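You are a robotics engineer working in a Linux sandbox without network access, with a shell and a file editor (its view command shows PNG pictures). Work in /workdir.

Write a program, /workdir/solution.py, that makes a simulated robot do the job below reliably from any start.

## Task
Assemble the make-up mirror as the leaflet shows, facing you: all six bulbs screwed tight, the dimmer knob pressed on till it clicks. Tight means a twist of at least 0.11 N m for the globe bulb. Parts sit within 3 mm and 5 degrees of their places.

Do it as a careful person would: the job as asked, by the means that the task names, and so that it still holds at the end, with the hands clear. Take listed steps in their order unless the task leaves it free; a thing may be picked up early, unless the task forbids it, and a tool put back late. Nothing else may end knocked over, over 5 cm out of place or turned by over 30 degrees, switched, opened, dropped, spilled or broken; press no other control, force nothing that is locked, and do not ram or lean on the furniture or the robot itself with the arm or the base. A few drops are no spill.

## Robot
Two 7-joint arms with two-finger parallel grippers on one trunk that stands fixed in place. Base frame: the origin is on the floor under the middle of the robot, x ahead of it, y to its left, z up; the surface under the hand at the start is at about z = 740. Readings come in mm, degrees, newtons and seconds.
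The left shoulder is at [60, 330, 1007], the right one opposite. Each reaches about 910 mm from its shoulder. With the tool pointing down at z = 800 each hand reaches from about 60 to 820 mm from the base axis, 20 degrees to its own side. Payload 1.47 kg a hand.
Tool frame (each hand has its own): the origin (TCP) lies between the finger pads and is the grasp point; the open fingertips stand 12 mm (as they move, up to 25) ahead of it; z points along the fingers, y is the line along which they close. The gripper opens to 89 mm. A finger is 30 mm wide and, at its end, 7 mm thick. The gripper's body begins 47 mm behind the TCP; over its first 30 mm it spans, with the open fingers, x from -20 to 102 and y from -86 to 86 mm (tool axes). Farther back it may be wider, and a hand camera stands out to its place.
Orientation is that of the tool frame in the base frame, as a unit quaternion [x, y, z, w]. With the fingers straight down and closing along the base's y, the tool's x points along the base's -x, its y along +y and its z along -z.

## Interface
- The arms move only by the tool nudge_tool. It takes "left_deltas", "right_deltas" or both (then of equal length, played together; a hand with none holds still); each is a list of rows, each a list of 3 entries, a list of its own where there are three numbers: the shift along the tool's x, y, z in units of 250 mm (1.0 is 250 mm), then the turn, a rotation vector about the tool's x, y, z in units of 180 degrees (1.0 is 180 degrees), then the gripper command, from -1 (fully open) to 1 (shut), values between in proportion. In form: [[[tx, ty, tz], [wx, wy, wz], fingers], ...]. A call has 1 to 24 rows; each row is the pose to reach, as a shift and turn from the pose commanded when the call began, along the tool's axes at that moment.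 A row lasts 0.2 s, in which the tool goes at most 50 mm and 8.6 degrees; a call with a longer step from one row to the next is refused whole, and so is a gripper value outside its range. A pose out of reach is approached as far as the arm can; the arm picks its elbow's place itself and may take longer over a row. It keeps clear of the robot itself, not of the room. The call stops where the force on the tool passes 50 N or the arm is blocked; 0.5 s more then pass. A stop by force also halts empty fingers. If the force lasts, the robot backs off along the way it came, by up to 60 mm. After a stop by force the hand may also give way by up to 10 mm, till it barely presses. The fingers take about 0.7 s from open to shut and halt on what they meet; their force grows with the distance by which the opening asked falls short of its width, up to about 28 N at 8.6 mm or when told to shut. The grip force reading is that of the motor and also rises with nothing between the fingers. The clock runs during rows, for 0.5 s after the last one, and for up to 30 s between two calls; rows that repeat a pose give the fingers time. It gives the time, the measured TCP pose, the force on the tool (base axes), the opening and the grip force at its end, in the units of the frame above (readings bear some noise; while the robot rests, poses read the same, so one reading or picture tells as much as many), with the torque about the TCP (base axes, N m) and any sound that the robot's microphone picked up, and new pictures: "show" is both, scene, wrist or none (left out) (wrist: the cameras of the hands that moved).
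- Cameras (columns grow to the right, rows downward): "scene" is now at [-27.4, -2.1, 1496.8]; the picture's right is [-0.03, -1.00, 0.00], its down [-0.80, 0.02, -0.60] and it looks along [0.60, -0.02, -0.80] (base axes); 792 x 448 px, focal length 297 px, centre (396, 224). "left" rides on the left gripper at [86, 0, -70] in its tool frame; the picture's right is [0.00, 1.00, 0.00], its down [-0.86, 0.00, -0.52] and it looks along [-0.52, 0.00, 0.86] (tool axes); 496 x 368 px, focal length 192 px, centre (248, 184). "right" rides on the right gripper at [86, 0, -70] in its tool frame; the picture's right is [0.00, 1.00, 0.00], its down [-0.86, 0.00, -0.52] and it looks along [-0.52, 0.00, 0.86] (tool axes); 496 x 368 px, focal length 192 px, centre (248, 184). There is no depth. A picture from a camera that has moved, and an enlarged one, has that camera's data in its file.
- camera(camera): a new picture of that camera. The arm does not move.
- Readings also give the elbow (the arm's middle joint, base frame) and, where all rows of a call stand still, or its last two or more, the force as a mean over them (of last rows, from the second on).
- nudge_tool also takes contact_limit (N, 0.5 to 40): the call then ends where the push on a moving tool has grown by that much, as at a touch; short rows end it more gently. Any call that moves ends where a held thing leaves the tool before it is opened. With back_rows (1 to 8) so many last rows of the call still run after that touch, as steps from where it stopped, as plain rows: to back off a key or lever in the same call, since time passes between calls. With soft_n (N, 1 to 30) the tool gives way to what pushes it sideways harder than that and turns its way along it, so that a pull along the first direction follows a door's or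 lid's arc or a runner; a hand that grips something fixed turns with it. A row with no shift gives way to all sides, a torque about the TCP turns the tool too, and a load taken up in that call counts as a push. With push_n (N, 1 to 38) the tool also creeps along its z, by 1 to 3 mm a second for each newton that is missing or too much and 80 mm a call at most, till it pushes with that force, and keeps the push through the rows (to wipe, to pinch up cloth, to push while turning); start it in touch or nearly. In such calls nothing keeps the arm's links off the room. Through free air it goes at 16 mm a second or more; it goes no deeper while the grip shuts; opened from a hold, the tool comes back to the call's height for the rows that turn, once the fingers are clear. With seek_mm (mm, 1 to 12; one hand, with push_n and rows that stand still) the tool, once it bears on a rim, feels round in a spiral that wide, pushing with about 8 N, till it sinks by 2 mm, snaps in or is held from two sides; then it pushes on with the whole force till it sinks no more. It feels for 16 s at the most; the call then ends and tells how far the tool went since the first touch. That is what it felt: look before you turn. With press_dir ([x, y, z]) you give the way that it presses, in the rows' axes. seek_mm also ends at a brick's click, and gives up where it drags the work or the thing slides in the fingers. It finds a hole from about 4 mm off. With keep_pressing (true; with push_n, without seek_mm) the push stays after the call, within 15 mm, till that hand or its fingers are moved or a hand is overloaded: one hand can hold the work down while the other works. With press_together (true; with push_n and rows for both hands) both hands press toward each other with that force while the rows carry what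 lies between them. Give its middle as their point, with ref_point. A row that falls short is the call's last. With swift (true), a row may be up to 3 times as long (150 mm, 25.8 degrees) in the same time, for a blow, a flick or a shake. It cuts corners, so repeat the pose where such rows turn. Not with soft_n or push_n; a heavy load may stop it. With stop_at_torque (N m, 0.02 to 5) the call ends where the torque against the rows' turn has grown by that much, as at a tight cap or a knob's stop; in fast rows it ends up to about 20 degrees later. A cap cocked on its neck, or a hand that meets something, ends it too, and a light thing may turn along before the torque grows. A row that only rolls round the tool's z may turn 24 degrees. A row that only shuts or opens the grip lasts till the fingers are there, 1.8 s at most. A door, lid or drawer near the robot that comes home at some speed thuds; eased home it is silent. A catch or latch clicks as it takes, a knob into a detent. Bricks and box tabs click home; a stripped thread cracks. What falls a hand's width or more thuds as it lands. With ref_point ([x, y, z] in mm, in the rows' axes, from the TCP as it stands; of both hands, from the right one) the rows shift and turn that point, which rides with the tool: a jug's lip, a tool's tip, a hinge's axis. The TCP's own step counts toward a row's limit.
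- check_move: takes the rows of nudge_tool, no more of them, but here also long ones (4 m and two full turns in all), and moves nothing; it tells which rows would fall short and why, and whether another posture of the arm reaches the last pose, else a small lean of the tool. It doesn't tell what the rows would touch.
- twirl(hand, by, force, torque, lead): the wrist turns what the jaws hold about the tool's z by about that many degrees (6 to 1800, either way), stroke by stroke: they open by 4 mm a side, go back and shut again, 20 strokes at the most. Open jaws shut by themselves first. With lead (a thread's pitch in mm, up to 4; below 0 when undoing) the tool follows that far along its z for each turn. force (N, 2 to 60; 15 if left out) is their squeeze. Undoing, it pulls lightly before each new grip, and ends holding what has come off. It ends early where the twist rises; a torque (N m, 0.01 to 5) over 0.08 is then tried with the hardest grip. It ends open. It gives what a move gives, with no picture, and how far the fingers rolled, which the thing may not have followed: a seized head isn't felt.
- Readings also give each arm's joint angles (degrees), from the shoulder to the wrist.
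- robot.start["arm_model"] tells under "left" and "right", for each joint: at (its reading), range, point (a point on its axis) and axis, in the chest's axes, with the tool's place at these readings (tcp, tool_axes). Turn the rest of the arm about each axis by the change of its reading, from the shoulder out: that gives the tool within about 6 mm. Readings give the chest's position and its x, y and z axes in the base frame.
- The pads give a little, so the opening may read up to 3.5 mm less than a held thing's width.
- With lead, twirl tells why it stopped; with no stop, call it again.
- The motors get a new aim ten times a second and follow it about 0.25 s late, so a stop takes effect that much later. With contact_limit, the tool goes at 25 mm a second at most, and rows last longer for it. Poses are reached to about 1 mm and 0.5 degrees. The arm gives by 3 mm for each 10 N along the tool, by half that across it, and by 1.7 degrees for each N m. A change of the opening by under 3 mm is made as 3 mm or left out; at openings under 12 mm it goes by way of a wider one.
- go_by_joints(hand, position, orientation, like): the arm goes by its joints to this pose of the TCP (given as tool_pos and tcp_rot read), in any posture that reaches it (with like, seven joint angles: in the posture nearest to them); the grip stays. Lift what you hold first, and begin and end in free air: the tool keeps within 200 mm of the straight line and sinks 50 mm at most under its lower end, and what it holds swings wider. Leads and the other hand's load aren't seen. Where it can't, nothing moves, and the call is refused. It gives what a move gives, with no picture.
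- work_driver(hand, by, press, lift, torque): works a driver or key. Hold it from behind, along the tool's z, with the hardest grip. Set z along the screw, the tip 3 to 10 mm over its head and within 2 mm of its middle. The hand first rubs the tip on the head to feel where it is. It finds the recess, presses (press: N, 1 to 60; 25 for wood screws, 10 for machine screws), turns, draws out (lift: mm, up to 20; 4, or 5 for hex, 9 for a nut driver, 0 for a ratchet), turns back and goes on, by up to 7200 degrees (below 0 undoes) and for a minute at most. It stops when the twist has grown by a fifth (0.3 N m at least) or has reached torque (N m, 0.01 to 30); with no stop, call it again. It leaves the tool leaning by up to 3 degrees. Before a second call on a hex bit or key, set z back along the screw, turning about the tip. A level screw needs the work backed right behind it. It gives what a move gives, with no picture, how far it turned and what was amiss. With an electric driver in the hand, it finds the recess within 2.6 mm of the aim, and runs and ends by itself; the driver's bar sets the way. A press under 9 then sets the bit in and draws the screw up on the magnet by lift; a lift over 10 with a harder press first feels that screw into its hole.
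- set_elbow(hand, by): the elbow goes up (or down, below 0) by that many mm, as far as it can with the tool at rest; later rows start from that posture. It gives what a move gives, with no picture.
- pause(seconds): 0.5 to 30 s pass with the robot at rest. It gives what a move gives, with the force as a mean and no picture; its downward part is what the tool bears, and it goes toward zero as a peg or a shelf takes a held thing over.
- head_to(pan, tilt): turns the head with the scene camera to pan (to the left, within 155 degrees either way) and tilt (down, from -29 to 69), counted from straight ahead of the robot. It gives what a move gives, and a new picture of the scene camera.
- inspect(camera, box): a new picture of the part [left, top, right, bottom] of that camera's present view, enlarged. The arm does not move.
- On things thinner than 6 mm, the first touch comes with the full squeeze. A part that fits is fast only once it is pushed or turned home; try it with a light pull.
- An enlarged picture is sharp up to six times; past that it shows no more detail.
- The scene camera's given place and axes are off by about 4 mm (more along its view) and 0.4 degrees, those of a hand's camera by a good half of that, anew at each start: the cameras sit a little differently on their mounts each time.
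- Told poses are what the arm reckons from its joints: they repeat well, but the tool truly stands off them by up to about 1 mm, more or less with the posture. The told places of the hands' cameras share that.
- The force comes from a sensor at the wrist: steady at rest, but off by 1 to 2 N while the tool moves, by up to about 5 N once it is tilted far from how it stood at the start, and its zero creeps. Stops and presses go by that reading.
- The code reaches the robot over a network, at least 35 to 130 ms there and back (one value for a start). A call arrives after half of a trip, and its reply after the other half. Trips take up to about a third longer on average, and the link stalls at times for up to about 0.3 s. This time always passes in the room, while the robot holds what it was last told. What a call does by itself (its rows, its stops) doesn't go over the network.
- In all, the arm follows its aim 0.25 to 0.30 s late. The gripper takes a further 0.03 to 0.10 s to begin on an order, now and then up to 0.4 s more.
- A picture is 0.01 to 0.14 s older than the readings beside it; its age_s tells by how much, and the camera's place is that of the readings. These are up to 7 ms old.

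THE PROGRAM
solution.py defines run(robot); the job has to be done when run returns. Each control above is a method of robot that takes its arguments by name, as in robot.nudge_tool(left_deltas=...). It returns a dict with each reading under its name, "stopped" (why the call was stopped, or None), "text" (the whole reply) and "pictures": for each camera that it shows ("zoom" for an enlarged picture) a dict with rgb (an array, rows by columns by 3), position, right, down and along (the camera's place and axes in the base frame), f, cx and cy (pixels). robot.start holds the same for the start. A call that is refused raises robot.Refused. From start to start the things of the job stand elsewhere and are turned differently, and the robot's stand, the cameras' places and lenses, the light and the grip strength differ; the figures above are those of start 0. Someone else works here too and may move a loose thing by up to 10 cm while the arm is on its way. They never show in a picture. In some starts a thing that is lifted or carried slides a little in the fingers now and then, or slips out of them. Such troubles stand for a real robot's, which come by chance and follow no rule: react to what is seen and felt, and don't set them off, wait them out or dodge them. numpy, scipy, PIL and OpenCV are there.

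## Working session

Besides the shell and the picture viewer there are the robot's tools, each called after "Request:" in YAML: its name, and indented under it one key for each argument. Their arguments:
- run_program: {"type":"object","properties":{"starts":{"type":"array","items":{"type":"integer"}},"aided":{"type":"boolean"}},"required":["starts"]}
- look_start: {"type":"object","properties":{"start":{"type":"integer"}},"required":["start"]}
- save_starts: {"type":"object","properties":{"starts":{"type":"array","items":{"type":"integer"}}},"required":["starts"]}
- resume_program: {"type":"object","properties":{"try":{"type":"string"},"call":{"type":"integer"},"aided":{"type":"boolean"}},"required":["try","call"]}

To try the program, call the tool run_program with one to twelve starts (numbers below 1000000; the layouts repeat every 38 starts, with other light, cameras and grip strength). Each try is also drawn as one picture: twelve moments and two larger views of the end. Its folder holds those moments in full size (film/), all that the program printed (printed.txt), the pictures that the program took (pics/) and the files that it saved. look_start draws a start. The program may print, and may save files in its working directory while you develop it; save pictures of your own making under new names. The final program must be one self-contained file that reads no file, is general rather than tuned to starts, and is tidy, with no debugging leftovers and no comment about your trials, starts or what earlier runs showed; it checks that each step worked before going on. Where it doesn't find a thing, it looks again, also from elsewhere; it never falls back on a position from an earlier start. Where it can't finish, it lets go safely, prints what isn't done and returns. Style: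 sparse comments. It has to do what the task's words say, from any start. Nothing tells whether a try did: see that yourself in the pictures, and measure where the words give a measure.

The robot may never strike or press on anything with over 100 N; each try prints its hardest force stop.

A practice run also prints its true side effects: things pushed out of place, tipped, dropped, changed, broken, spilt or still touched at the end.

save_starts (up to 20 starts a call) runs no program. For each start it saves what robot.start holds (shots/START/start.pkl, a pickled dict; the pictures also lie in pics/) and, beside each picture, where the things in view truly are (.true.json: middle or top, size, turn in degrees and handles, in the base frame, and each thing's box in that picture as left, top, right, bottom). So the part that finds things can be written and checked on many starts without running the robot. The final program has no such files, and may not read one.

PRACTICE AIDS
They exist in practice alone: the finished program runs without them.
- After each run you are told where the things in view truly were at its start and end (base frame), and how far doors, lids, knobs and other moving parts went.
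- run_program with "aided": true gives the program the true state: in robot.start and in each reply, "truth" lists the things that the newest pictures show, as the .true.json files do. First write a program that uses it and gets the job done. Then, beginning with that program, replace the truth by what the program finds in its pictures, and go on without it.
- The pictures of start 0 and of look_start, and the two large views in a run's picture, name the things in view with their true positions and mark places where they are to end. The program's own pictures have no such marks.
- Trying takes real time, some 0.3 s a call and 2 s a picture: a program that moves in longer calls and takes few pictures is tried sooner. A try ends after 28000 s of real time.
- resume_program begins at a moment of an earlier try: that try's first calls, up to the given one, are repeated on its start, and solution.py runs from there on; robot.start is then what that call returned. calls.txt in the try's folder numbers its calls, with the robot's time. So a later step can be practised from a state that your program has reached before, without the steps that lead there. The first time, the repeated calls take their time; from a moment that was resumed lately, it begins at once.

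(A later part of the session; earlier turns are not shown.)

View /workdir/v/a.png

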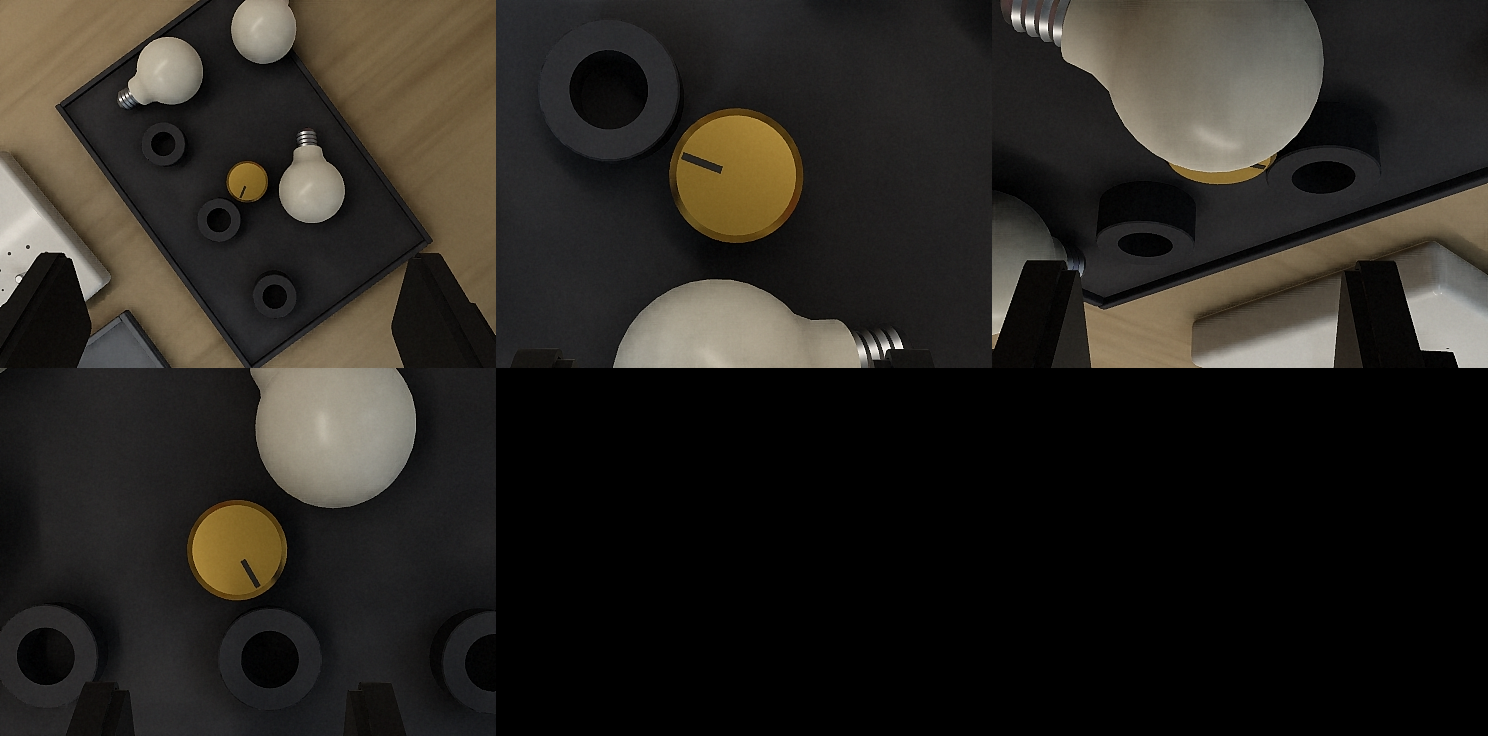

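```bash
cd /workdir && grep -v go_b runs/039_start152/log.txt | sed -n '/@@ FAULT lay/,$p' | cut -c1-125 | grep -v "bulb .* at\|clear_hand\|foot at\|dish at\|knob at\|!! \|== saved\|@@" | sed 's/ T=\[[^]]*\]//; s/ q=.*//' | head -75
```

```text
#338 t=435.4 nudg1 R  p=[448.3 -30.0 1062.4] F=[-2.6 1.1 -1.1] op=20.1
Setback: injected: the foot is not where it was.
#339 t=436.2 nudg1 R  p=[448.3 -30.0 1062.2] F=[-2.6 1.1 -1.0] op=20.1
#340 t=438.3 nudg4 R contact_limit=15 p=[447.7 -30.2 1103.8] F=[-2.5 1.1 -6.0] op=20.1
>> survey
>> lay_frame
>> hand_over right
#354 t=455.5 nudg16 R  p=[449.2 -28.9 1061.6] F=[-2.4 1.1 -6.1] op=20.1
#355 t=456.5 nudg2 R  p=[449.0 -28.8 1064.0] F=[-2.6 1.2 -6.2] op=20.1
    frame at [442.5 33.2 988.1] err [0.5 -0.8 0.1] yaw -90.5/-91.0 tilt 89.7/90 (#356)
   check_frame: grasp [62.7 45.4 0.2] [68.9 -69.6 -69.8]
#360 t=463.1 nudg2 L  p=[449.8 33.0 1207.2] F=[0.6 -0.4 -0.3] op=45.0
#361 t=467.9 nudg18 L contact_limit=6 p=[449.6 34.6 1108.2] F=[0.6 -0.2 -0.3] op=45.0
#362 t=469.0 nudg1 L  p=[450.0 34.5 1107.5] F=[1.3 0.1 -0.4] op=20.1
#363 t=470.0 nudg1 R  p=[449.1 -28.6 1064.7] F=[-2.6 1.2 -1.2] op=49.6
#364 t=471.4 nudg4 R  p=[447.9 -113.8 1063.2] F=[-2.6 1.3 -1.5] op=49.6
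#368 t=478.0 nudg5 L  p=[438.0 103.7 920.3] F=[1.0 -0.8 -0.5] op=20.1
#369 t=479.6 nudg5 L contact_limit=3 p=[438.7 105.5 910.8] F=[0.8 -1.2 -0.6] op=20.1
#370 t=480.6 nudg1 L  p=[439.0 105.8 911.2] F=[1.2 -0.3 -3.4] op=26.0
#371 t=482.1 nudg5 L  p=[440.0 135.7 932.0] F=[1.0 -0.2 -3.2] op=26.0
#372 t=483.1 nudg1 L  p=[439.1 134.9 931.2] F=[1.0 -0.4 -0.5] op=20.1
#373 t=486.7 nudg15 L  p=[441.5 182.7 793.5] F=[1.6 2.1 0.8] op=30.4
#374 t=487.7 nudg1 L  p=[441.2 180.6 793.0] F=[1.1 -0.9 -0.7] op=47.7
#375 t=489.6 nudg3 L  p=[443.9 233.6 829.4] F=[0.9 -1.1 -0.5] op=47.7
>> turn_foot
>> take right foot
#379 t=496.6 nudg10 R  p=[633.8 -26.0 856.1] F=[-0.8 0.5 -0.4] op=45.0
#381 t=497.6 nudg1 R  p=[634.9 -10.8 819.0] F=[-0.5 0.3 -0.8] op=45.0
#382 t=499.8 nudg8 R contact_limit=5 p=[634.8 2.6 792.3] F=[-0.7 0.4 -0.2] op=45.0
#383 t=500.9 nudg1 R  p=[635.2 2.4 792.4] F=[-0.8 0.6 0.3] op=34.1
   grasp [17.5 29.2 51.0] axis [-0.41 -0.00 -0.91] tool [-0.00 0.41 -0.91]
#384 t=502.1 nudg3 R  p=[634.6 2.9 797.1] F=[-0.6 0.5 -11.8] op=34.1
#385 t=503.2 nudg3 R  p=[635.1 -19.0 805.7] F=[-0.6 0.6 -11.4] op=34.1
#386 t=504.2 nudg1 R  p=[634.0 -17.6 801.1] F=[-0.6 0.6 -11.7] op=34.1
#387 t=505.9 nudg6 R  p=[635.2 -19.3 793.1] F=[-0.9 0.3 -11.5] op=34.1
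#388 t=506.9 nudg1 R  p=[634.5 -19.0 793.8] F=[-0.6 0.4 -0.3] op=47.7
#389 t=508.1 nudg3 R  p=[634.3 -45.8 852.1] F=[-0.3 0.7 -0.5] op=47.7
>> look_at_foot right
#390 t=511.1 nudg11 R  p=[572.6 5.7 885.2] F=[0.5 0.3 -0.6] op=88.7
>> fit_frame
>> look_round left
#398 t=521.0 nudg2 L  p=[355.3 365.5 904.9] F=[0.6 -1.1 -0.4] op=88.7
>> stand_bulb left bulb 32
>> take left bulb 32
#401 t=525.1 nudg5 L  p=[346.2 395.5 808.8] F=[0.8 -1.1 -0.2] op=50.8
#403 t=526.0 nudg1 L  p=[351.0 365.5 787.9] F=[0.6 -1.2 -0.5] op=50.8
#404 t=528.1 nudg8 L contact_limit=5 p=[356.1 339.0 767.6] F=[0.9 -1.2 -0.3] op=50.8
#405 t=529.1 nudg1 L  p=[355.9 339.0 767.5] F=[0.9 -1.0 -0.4] op=39.7
   grasp [0.4 0.5 13.1] axis [0.20 -0.47 0.86] tool [0.13 -0.80 -0.59]
#406 t=530.7 nudg5 L  p=[355.8 339.2 822.6] F=[0.6 -1.1 -0.9] op=39.7
>> check_hold left
   grasp [0.1 0.0 13.7] axis [0.21 -0.49 0.85]
#408 t=534.4 nudg12 L  p=[485.8 269.0 860.6] F=[0.8 -1.0 -1.0] op=39.7
>> check_hold left
   grasp [-0.4 -0.0 13.5] axis [0.22 -0.48 0.85]
#410 t=536.0 nudg4 L  p=[485.9 270.2 815.5] F=[0.9 -0.9 -0.8] op=39.7
#411 t=538.6 nudg10 L contact_limit=2.5 p=[486.5 269.3 800.3] F=[1.2 -1.5 -0.2] op=39.7
#412 t=539.6 nudg1 L  p=[486.5 269.3 799.3] F=[0.8 -1.1 -0.5] op=50.8
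#413 t=540.7 nudg3 L  p=[511.6 293.1 854.8] F=[0.7 -1.2 -0.8] op=50.8
#415 t=542.7 nudg5 L  p=[442.6 215.4 934.0] F=[0.7 -1.3 -0.5] op=47.7
Setback: the frame is not where it was.
>> survey
    frame at [435.7 28.1 789.0] err [0.7 -0.9 0.0] yaw -2.1/-2.0 tilt 0.0/0 (#425)
>> fit_frame
>> look_round left
#429 t=555.3 nudg2 L  p=[466.6 300.8 933.9] F=[0.2 -0.7 0.0] op=88.7
#437 t=561.5 nudg2 L  p=[441.1 215.3 890.5] F=[0.8 -1.6 -0.4] op=47.7
#439 t=562.8 nudg3 L  p=[441.1 198.0 809.8] F=[0.7 -1.3 -0.5] op=47.7
#440 t=564.7 nudg7 L contact_limit=6 p=[441.8 174.9 793.7] F=[0.2 2.3 1.6] op=48.0
#442 t=565.8 nudg1 L  p=[441.9 174.9 793.3] F=[1.4 2.8 -0.5] op=31.9
#443 t=569.4 nudg15 L  p=[438.9 124.3 931.5] F=[0.7 -1.0 -3.3] op=20.5
#444 t=570.4 nudg1 L  p=[438.9 124.2 931.1] F=[0.9 -0.6 -3.1] op=26.4
#445 t=571.9 nudg5 L  p=[437.9 94.9 911.1] F=[0.6 -1.0 -0.5] op=26.0
#446 t=572.9 nudg1 L  p=[437.9 95.0 911.1] F=[0.7 -1.0 -0.5] op=0.0
Setback: the frame left the fingers.
```

View /workdir/runs/039_start152/film.png

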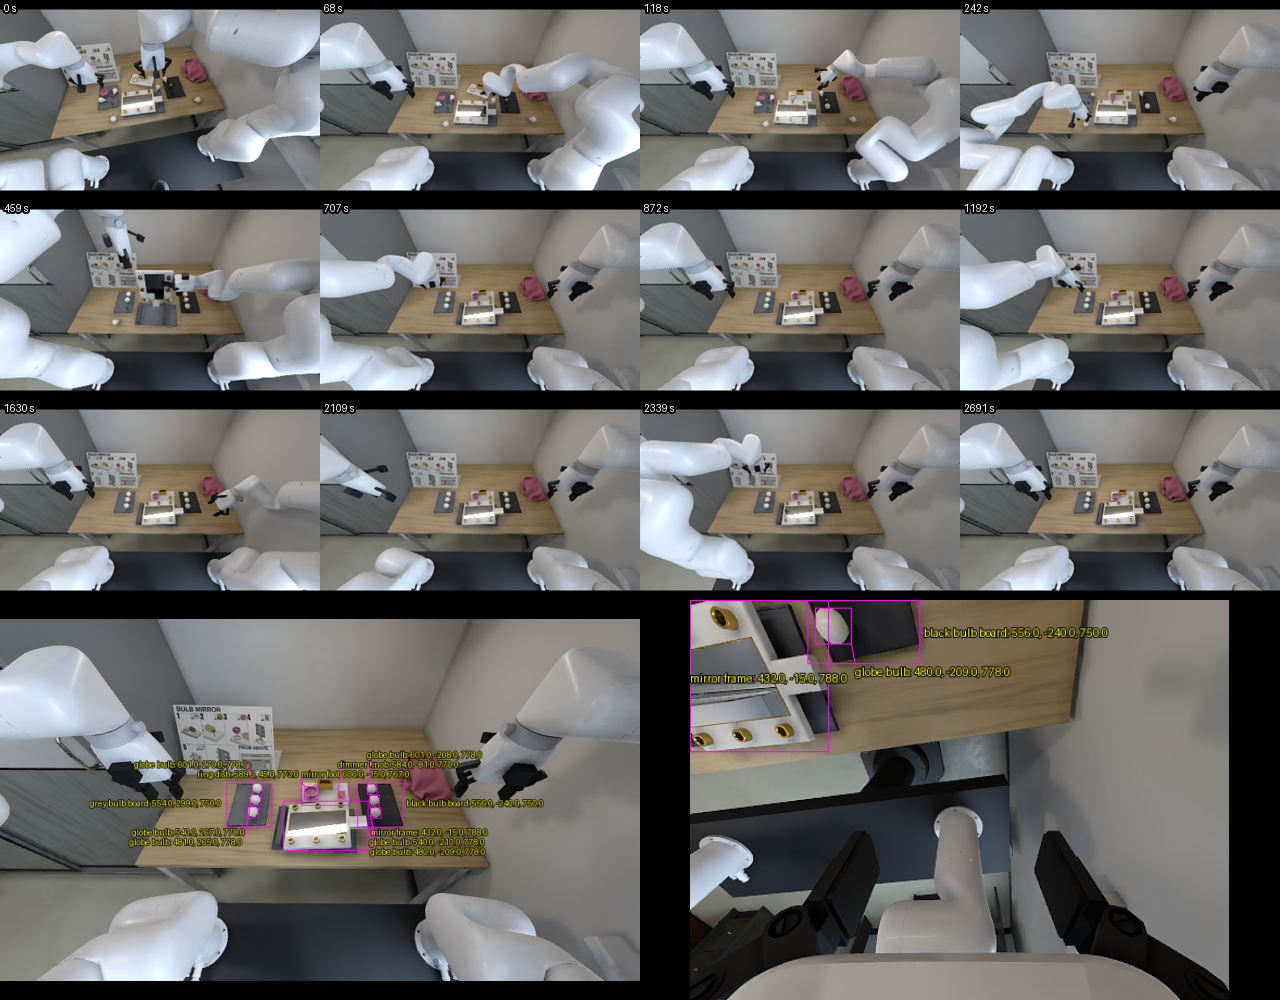

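```bash
cd /workdir; ls; wc -l src/*; ls dev; ls -d */ | head -50
```

```text
dev
pics
runs
shots
solution.py
src
start0
v
   107 src/a_math.py
   413 src/b_arm.py
   276 src/c_picture.py
   147 src/d_parts.py
   208 src/e_find.py
   342 src/f_bench.py
   158 src/g_job.py
   177 src/h_foot.py
   145 src/i_frame.py
   195 src/j_bulbs.py
   108 src/k_run.py
  2276 total
an.py
ax.py
bd.py
bulbs.pkl
bx.py
dbg.py
e10.py
e11.py
e12.py
e13.py
e14.py
e15.py
e16.py
e17.py
e18.py
e19.py
e8.py
e9.py
ed.py
fake.py
gb.py
geo.py
geo2.py
geo3.py
held.py
k0.py
k1.py
lay.py
lg.sh
log.sh
mk.sh
off.py
pc.py
rect.py
sheet.py
sim.py
sims.sh
simx.py
sm.py
so.py
t.py
t1.py
t2.py
t3.py
t30.py
t31.py
t32.py
t4.py
t5.py
t6.py
t7.py
t8.py
t9.py
tab.py
tables.pkl
top.py
u1.py
u2.py
u3.py
u4.py
u5.py
u6.py
u7.py
vt.py
w1.py
w10.py
w11.py
w12.py
w2.py
w3.py
w4.py
w5.py
w6.py
w7.py
w8.py
w9.py
x0.py
x1.py
dev/
pics/
runs/
shots/
src/
start0/
v/
```

```bash
cd /workdir; cat src/f_bench.py
```

```text
# ---------------------------------------------------------------- the bench

ROUND = {'knob': (knob_outline, np.add(GOLD, (.4, 0, 0)), 13, 18), 'dish': (dish_outline, PINK, 28, 26)}


def leaning(point, tilt, toward, roll):
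    """A pose at a point whose z points down, leaning toward a heading."""
    return shift(point) @ turn(Z, toward) @ turn(Y, 180 - tilt) @ turn(Z, roll)


class Bench:
    """The robot at its table: what stands where, and the ways to look, take and put."""

    def __init__(self, robot):
        self.robot, self.state = robot, robot.start
        self.room = Room({'mast': [(shift(-80, 0, 1100), (90, 70, 500), 0)],
                          'behind': [(shift(-768, 0, 1000), (500, 2000, 2000), 0)],
                          'table': [(shift(0, 0, TABLE - 500), (2000, 2000, 500), 0)]})
        self.left, self.right = self.arms = Arm(self, 'left'), Arm(self, 'right')
        self.left.other, self.right.other = self.right, self.left
        self.scene = self.table = None
        self.places, self.fitted, self.seen = {}, set(), set()
        self.count = self.setbacks = self.in_a_row = self.snaps = 0

    def call(self, name, **arguments):
        self.state = {**self.state, **getattr(self.robot, name)(**arguments)}
        self.snaps += 'heard: snap' in self.state['text']
        return self.state

    def note(self, name, T):
        self.places[name] = T
        self.room.things[name] = [(T @ S, half, r) for S, half, r in SHAPES[name.split()[0]]]
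        for part in self.fitted & set(SEATS) if name == 'foot' else ():
            self.note(part, T @ SEATS[part])

    def add(self, kind, T):
        self.count += 1
        self.note(f'{kind} {self.count}', T)
        return f'{kind} {self.count}'

    def forget(self, *names):
        for name in names:
            self.places.pop(name, None)
            self.room.things.pop(name, None)

    def loose(self, kind):
        return [name for name in self.places if name.startswith(kind) and name not in self.fitted]

    def missing(self, kind):
        return sum(name.startswith(kind) for name in self.places) < (6 if kind == 'bulb' else 1)

    def spot(self, name):
        return self.places[name][:3, 3]

    @property
    def bearer(self):
        """The arm that holds the frame, if any."""
        return next((arm for arm in self.arms if arm.held == 'frame'), None)

    def arms_by(self, point):
        return self.arms if point[1] > self.table[1] else self.arms[::-1]

    def free(self, point, *names):
        """Whether a point lies over the table and not over the large things."""
        areas = {'frame': (shift(0, 0, 0), (96, 118)), 'foot': (shift(0, 0, 0), (98, 55)), 'leaflet': (shift(300, 0, 0), (305, 240))}
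        return (abs(point[1] - self.table[1]) < TABLE_HALF - 15 and point[0] > self.table[0] - 40 and
                not any(within(self.places[n] @ S, half, point) for n, (S, half) in areas.items()
                        if n in self.places and n not in names and self.places[n][2, 2] > .9))

    def screened(self, picture, point):
        """Whether the dish or the standing frame, which mirrors things, lies on the camera's line of sight to a point."""
        way = point + unit(picture.pose[:3, 3] - point) * np.arange(-30, 600, 5)[:, None]
        screens = [('dish', (0, 0, -13), (18, 18, 18))] + [('frame', (0, 0, 30), (100, 122, 45))] * ('frame' in self.fitted)
        return any((np.abs(apply(inv(self.places[name]), way) - middle) < half).all(1).any()
                   for name, middle, half in screens if name in self.places)

    def floor(self, point):
        on_board = any(within(self.places[name], (110, 75), point) for name in self.loose('board'))
        return BOARD_TOP if on_board else TABLE

    # -- the scene camera

    def find_walls(self):
        self.call('head_to', pan=0, tilt=52)
        self.scene = Camera(self, 'scene', lambda: np.eye(4))
        self.table = find_table(Picture(self.scene.lens, self.scene))
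        x, y = self.table[:2]
        self.room.things['walls'] = [(shift(0, y - TABLE_HALF - 485, 1000), (2000, 500, 2000), 0),
                                     (shift(x + TABLE_DEPTH + 470, 0, 1000), (500, 2000, 2000), 0),
                                     (shift(x + 660, y + TABLE_HALF + 485, 1000), (500, 500, 2000), 0)]

    def survey(self):
        """Draws both arms back and notes everything that isn't fitted yet."""
        for arm in self.arms:
            arm.park()
        centre, reach = self.table + (330, 0, 0), 700
        picture = self.scene.overview([self.table + (x, y, 0) for x in (-30, 680) for y in (-570, 570)])
        if 'leaflet' not in self.places:
            self.room.things['cloth'] = find_cloth(picture, centre, reach)
            score, T = find_leaflet(picture, centre, 400)
            if score > .6:
                self.note('leaflet', T)
        if 'frame' not in self.fitted and not self.bearer:
            self.note_frame(picture, centre, reach)
        self.note_foot(picture, centre, reach)
        self.note_boards(picture, centre, reach)
        if 'dish' in self.fitted and 'foot' in self.places and match(picture, dish_outline, [self.places['dish']], 4)[0] < .25:
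            self.fitted.remove('dish')
        for name in ROUND:
            if name not in self.fitted and not self.note_round(name, picture, centre, reach):
                self.forget(name)
        self.note_globes(picture, centre, reach)

    def note_frame(self, picture, centre, reach):
        score, T = find_frame(picture, centre, reach)
        for name in ('frame', 'rest') if score > .5 else ():
            self.note(name, T)
        if score <= .5:
            self.forget('frame')

    def note_foot(self, picture, centre, reach):
        """Finds the foot, unless it still stands where it was put."""
        if 'foot' in self.fitted or 'frame' in self.fitted:
            share, T = fit_foot(picture, self.places['foot'])
            if share > .4 and norm(T[:3, 3] - self.spot('foot')) < 4:
                return
        if 'frame' in self.fitted:
            score, T = match(picture, foot_outline, [self.places['foot'] @ turn(Z, a) for a in range(-30, 31, 3)], 120, 4)
            share, T = fit_foot(picture, T)
            return self.note('foot', T) if share > .4 else None
        self.fitted.discard('foot')
        score, T = find_foot(picture, centre, reach, lambda p: self.free(p, 'foot'))
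        self.note('foot', T) if score > .5 else self.forget('foot')

    def note_boards(self, picture, centre, reach):
        rest = self.places.get('rest', shift(0, 0, 0)) @ shift(0, -35, 0)
        for _, T in find_boards(picture, centre, reach, lambda p: self.free(p) and not within(rest, (105, 165), p)):
            known = [name for name in self.loose('board') if norm(self.spot(name) - T[:3, 3]) < 150]
            if known:
                self.move_board(known[0], T @ turn(Z, 180 * (T[:3, 0] @ self.places[known[0]][:3, 0] < 0)))
            elif len(self.loose('board')) < 2:
                self.add('board', T)
                for mouth in holders_on(picture, T):
                    self.add('holder', shift(mouth))

    def holders_of(self, board):
        """A board's holders, with their places on it."""
        T = self.places[board]
        return {name: apply(inv(T), self.spot(name)) for name in self.loose('holder') if within(T, (110, 75), self.spot(name))}

    def move_board(self, board, T):
        for name, mouth in self.holders_of(board).items():
            self.note(name, shift(apply(T, mouth)))
        self.note(board, T)

    def note_round(self, name, picture, centre, reach):
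        outline, kind, radius, height = ROUND[name]
        score, T = find_round(picture, outline, kind, radius, BOARD_TOP + height, centre, reach, self.free)
        if score < .6:
            return False
        T = shift(picture.on_plane(picture.project(T[:3, 3]), (self.floor(T[:3, 3]) + height) * Z))
        self.note(name, settle(picture, outline, T, 0)[1])
        return True

    def note_globes(self, picture, centre, reach):
        """Notes the bulbs in view, and keeps those that may be hidden while any are missing."""
        known = [self.places[name] for name in self.loose('bulb')]
        self.forget(*self.loose('bulb'))
        for score, T in find_globes(picture, centre, reach, self.free):
            point = T[:3, 3]
            if self.screened(picture, point) or score < .75 and fit_globe(self.scene.look(point, 30), point)[0] < .5:
                continue
            standing = picture.on_plane(picture.project(point), (BOARD_TOP + BULB_TIP) * Z)
            if all(norm((standing - self.spot(h))[:2]) > 12 for h in self.loose('holder')):
                standing = picture.on_plane(picture.project(point), (self.floor(point) + GLOBE) * Z)
            self.add('bulb', bulb_at(standing, -Z))
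        for T in known:
            if self.missing('bulb') and all(norm(self.spot(name) - T[:3, 3]) > 35 for name in self.loose('bulb')):
                self.add('bulb', T)

    # -- the hand cameras

    def calibrate(self, arm):
        """Finds how a hand's camera sits, from three views of the frame with the wrist rolled."""
        F = self.places['frame']
        middle = apply(F, 25 * Z)
        toward = yaw_of(pointing(middle, Z, middle - arm.chain.points[1]))
        views = [(tilt / 10, [leaning(middle, tilt, toward, roll + sense * d) @ shift(0, 0, -215) for d in (0, 100, 200)])
                 for tilt in (0, 15, 30) for roll in range(0, 360, 60) for sense in (1, -1)]
        views = [(cost + arm.strain(poses[0]), poses) for cost, poses in views]
        pictures = []
        first, second, _ = views[arm.reach(views)][1]
        for _ in range(3):
            if pictures:
                arm.roll(rotvec(inv(first) @ second)[2])
            pictures.append(arm.camera.look(apply(F, SOCKETS), 35))
        score, F = find_frame(pictures[0], middle, 110)
        arm.camera.mount = np.zeros(6)
        share = 0
        if score > .4:
            share, F = fit(pictures, frame_outline, F, (8, 8, .3, .1, .1, 2), 8, mount=(2.5, 2.5, 5, .25, .25, .25))
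        if share < .65:
            arm.camera.mount = np.zeros(6)
            raise Trouble(f'the {arm.side} camera does not see the frame well')
        self.note('frame', F)

    def hover(self, arm, point, distance=250, away=None):
        """Brings the hand's camera over a point."""
        toward = yaw_of(pointing(point, Z, point - arm.chain.points[1])) if away is None else away
        views = [(tilt / 12, leaning(point, tilt, toward, roll) @ shift(0, 0, -distance) @ inv(arm.camera.offset))
                 for tilt in ((0, 15, 30) if away is None else (20, 30)) for roll in range(0, 360, 30)]
        arm.reach([(cost + arm.strain(T), [T]) for cost, T in views], width=89)

    def look_round(self, arm, point, away=None, reach=125):
        """Looks down on a point and notes anew the loose things near it."""
        self.hover(arm, point, away=away)
        picture = arm.camera.look(point, reach + 25)
        for name in self.loose('board'):
            if norm(self.spot(name) - point) < reach + 110:
                self.check_board(arm, name, picture)
        for name in ROUND:
            if name in self.loose(name) and norm(self.spot(name) - point) < reach:
                self.note_round(name, picture, self.spot(name), 110)
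        known = {name: self.places[name] for name in self.loose('bulb')}
        self.forget(*[name for name, T in known.items() if norm((T[:3, 3] - point)[:2]) < reach - 30])
        for score, T in find_globes(picture, point, reach, self.free):
            share, centre = fit_globe(picture, T[:3, 3])
            if share < .5 or not -6 < centre[2] - TABLE - GLOBE < 60 or self.screened(picture, centre):
                continue
            close = arm.camera.look(centre, 48)
            centre = fit_globe(close, centre)[1]
            sure, T = (True, bulb_at(centre, -Z)) if self.holder_under(centre) else find_base(close, centre, self.floor(centre))
            same = [name for name, K in known.items() if norm(K[:3, 3] - centre) < 30]
            name = same[0] if same else self.add('bulb', T)
            self.note(name, known[name] if name in self.seen and not sure else T)
            self.seen |= {name} if sure else set()
        return picture

    def check_board(self, arm, name, picture):
        """Follows a board, with its holders, to where a picture shows it past the fingers and the things on it."""
        T, fingers = self.places[name], hand_balls(arm.opening)
        eye, fingers = picture.eye(T), fingers[fingers[:, 2] > -70]
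        rows = np.vstack([board_outline(eye)] + [holder_outline(eye - m) + np.r_[m, np.zeros(9)] for m in self.holders_of(name).values()])
        covers = [(apply(arm.pose, ball[:3]), ball[3]) for ball in fingers]
        covers += [(self.spot(thing), radius) for kind, radius in (('bulb', GLOBE), ('knob', 15), ('dish', 32)) for thing in self.loose(kind)]
        for centre, radius in covers:
            sight, edges = apply(inv(T), centre) - eye, rows[:, :3] - eye
            rows = rows[norm(unit(edges) - unit(sight)) > radius / norm(sight) + 4 / norm(edges)]
        if len(picture.trace(rows, T)[0]) < 25:
            return
        for span, enough in ((10, .55), (45, .9)):
            guesses = T, match(picture, lambda eye: rows, [T @ turn(Z, a) for a in range(-3, 4)], span)[1]
            share, found = max((settle(picture, lambda eye: rows, guess) for guess in guesses),
                               key=lambda f: f[0] - .2 * norm(f[1][:3, 3] - T[:3, 3]) / span)
            if share > enough:
                return self.move_board(name, found)

    def holder_under(self, centre):
        near = [h for h in self.loose('holder') if norm((self.spot(h) + (BULB_TIP - 13) * Z - centre) / (13, 13, 6)) < 1]
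        return near[0] if near else None

    # -- taking and putting

    def roomy(self, poses, width, skip=(), up=(14, 30, 50)):
        """The least gap that the hand keeps on its ways to each of these poses: along its z, and from above."""
        poses = np.asarray(poses)
        lanes = [poses @ shift(0, 0, -back) for back in (0, 12, 25, 45, 70)] + [shift(0, 0, z) @ poses for z in up]
        gaps = np.full(len(poses), 200.)
        for lane in lanes:
            gaps[gaps > 0] = np.minimum(gaps[gaps > 0], self.room.hand_clearance(lane[gaps > 0], hand_balls(width), skip))
        return gaps

    def hidden(self, arm, poses, name):
        """Whether something stands between a thing and the hand's camera in each of these poses."""
        eyes = (poses @ arm.camera.offset)[:, :3, 3]
        sights = self.spot(name) + (eyes - self.spot(name))[:, None] * np.linspace(.1, .6, 9)[:, None]
        return self.room.clearance(sights, 0, (name, 'table', *self.loose('board'), *self.loose('holder'), *self.fitted & set(SEATS))) < 9

    def take(self, arm, name, grasps, size, refit, view=48, square=False):
        """Grips a thing by the best of (cost, grasp in its own frame, poses it is to pass); gives that one's index."""
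        width, T = size + 11, self.places[name]
        poses = T @ np.array([grasp[1] for grasp in grasps])
        gaps, blind = self.roomy(poses, width), self.hidden(arm, poses @ shift(0, 0, -70), name)
        costs = arm.strain(poses) + np.where(gaps > .5, np.maximum(0, 4 - gaps), np.inf) + 5 * blind
        index = arm.reach([(c + cost, [P @ shift(0, 0, -70), P] + [S @ G for S in then or [shift(0, 0, 55) @ T]])
                           for c, P, (cost, G, then) in zip(costs, poses, grasps)], width=width)
        share, found = refit(arm.camera.look(T[:3, 3], view), T)
        if blind[index] and share < .6:
            found = T
        elif share < .45 or norm(found[:3, 3] - T[:3, 3]) > 14:
            self.seen.discard(name)
            raise Moved(f'the {name.split()[0]} is not where it was')
        self.note(name, found)
        moved = found @ inv(T)
        P = (moved if square else shift(found[:3, 3] - T[:3, 3]) @ turn(Z, rotvec(moved)[2], T[:3, 3])) @ poses[index]
        arm.move(P @ shift(0, 0, -32))
        if arm.move(P, step=5, settle=1, contact_limit=5):
            if norm((P - arm.pose)[:3, 3]) > 4:
                raise Trouble(f'the fingers met something by the {name.split()[0]}')
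            arm.move(shift(0, 0, 1.5) @ arm.pose, settle=1)
        if abs(arm.grip(0) - size + 1.5) > 4:
            arm.grip(width)
            raise Trouble(f'the fingers missed the {name.split()[0]}')
        arm.held, arm.grasp, arm.source = name, inv(found) @ arm.pose, found
        self.forget(name)
        return index

    def lift(self, arm):
        """Lifts the held thing, at first slanting away from what overhangs it."""
        def way(aside):
            return [shift(aside + up * Z) @ arm.pose for up in (13, 55)]

        def gap(aside):
            return min(0, self.room.hand_clearance(between([arm.pose, *way(aside)], 5, 8)[1:], arm.balls()).min())

        asides = [0 * Z] + [14 * spoke for spoke in spokes(8) if not self.holder_under(arm.load[:3, 3])]
        arm.move(*way(max(asides, key=lambda aside: gap(aside) - norm(aside) / 7)), step=20, settle=1)

    def check_hold(self, arm, size, refit):
        """Looks how the held thing sits in the fingers."""
        share, T = refit(arm.camera.look(arm.load[:3, 3], size / 2 + 28), arm.load)
        if abs(arm.opening - size + 1.5) > 5:
            raise Slipped(f'the {arm.held.split()[0]} left the fingers')
        if share > .45:
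            arm.grasp = inv(T) @ arm.pose
        if share > .7 and arm.held.startswith('bulb'):
            self.centre(arm)

    def centre(self, arm):
        """Trims the camera's mount by a held globe, which lies midway between the fingers."""
        off = .7 * np.clip(inv(arm.grasp)[1, 3], -1, 1)
        arm.camera.mount = arm.camera.mount + off * np.array([-1.62, 0, 0, 0, .31, 0])
        arm.grasp = arm.grasp @ shift(0, off, 0)

    def release(self, arm, width, back=65):
        name, T = arm.held, arm.load
        arm.grip(width)
        arm.held = None
        self.note(name, T)
        arm.move(arm.pose @ shift(0, 0, -back), step=25)
```

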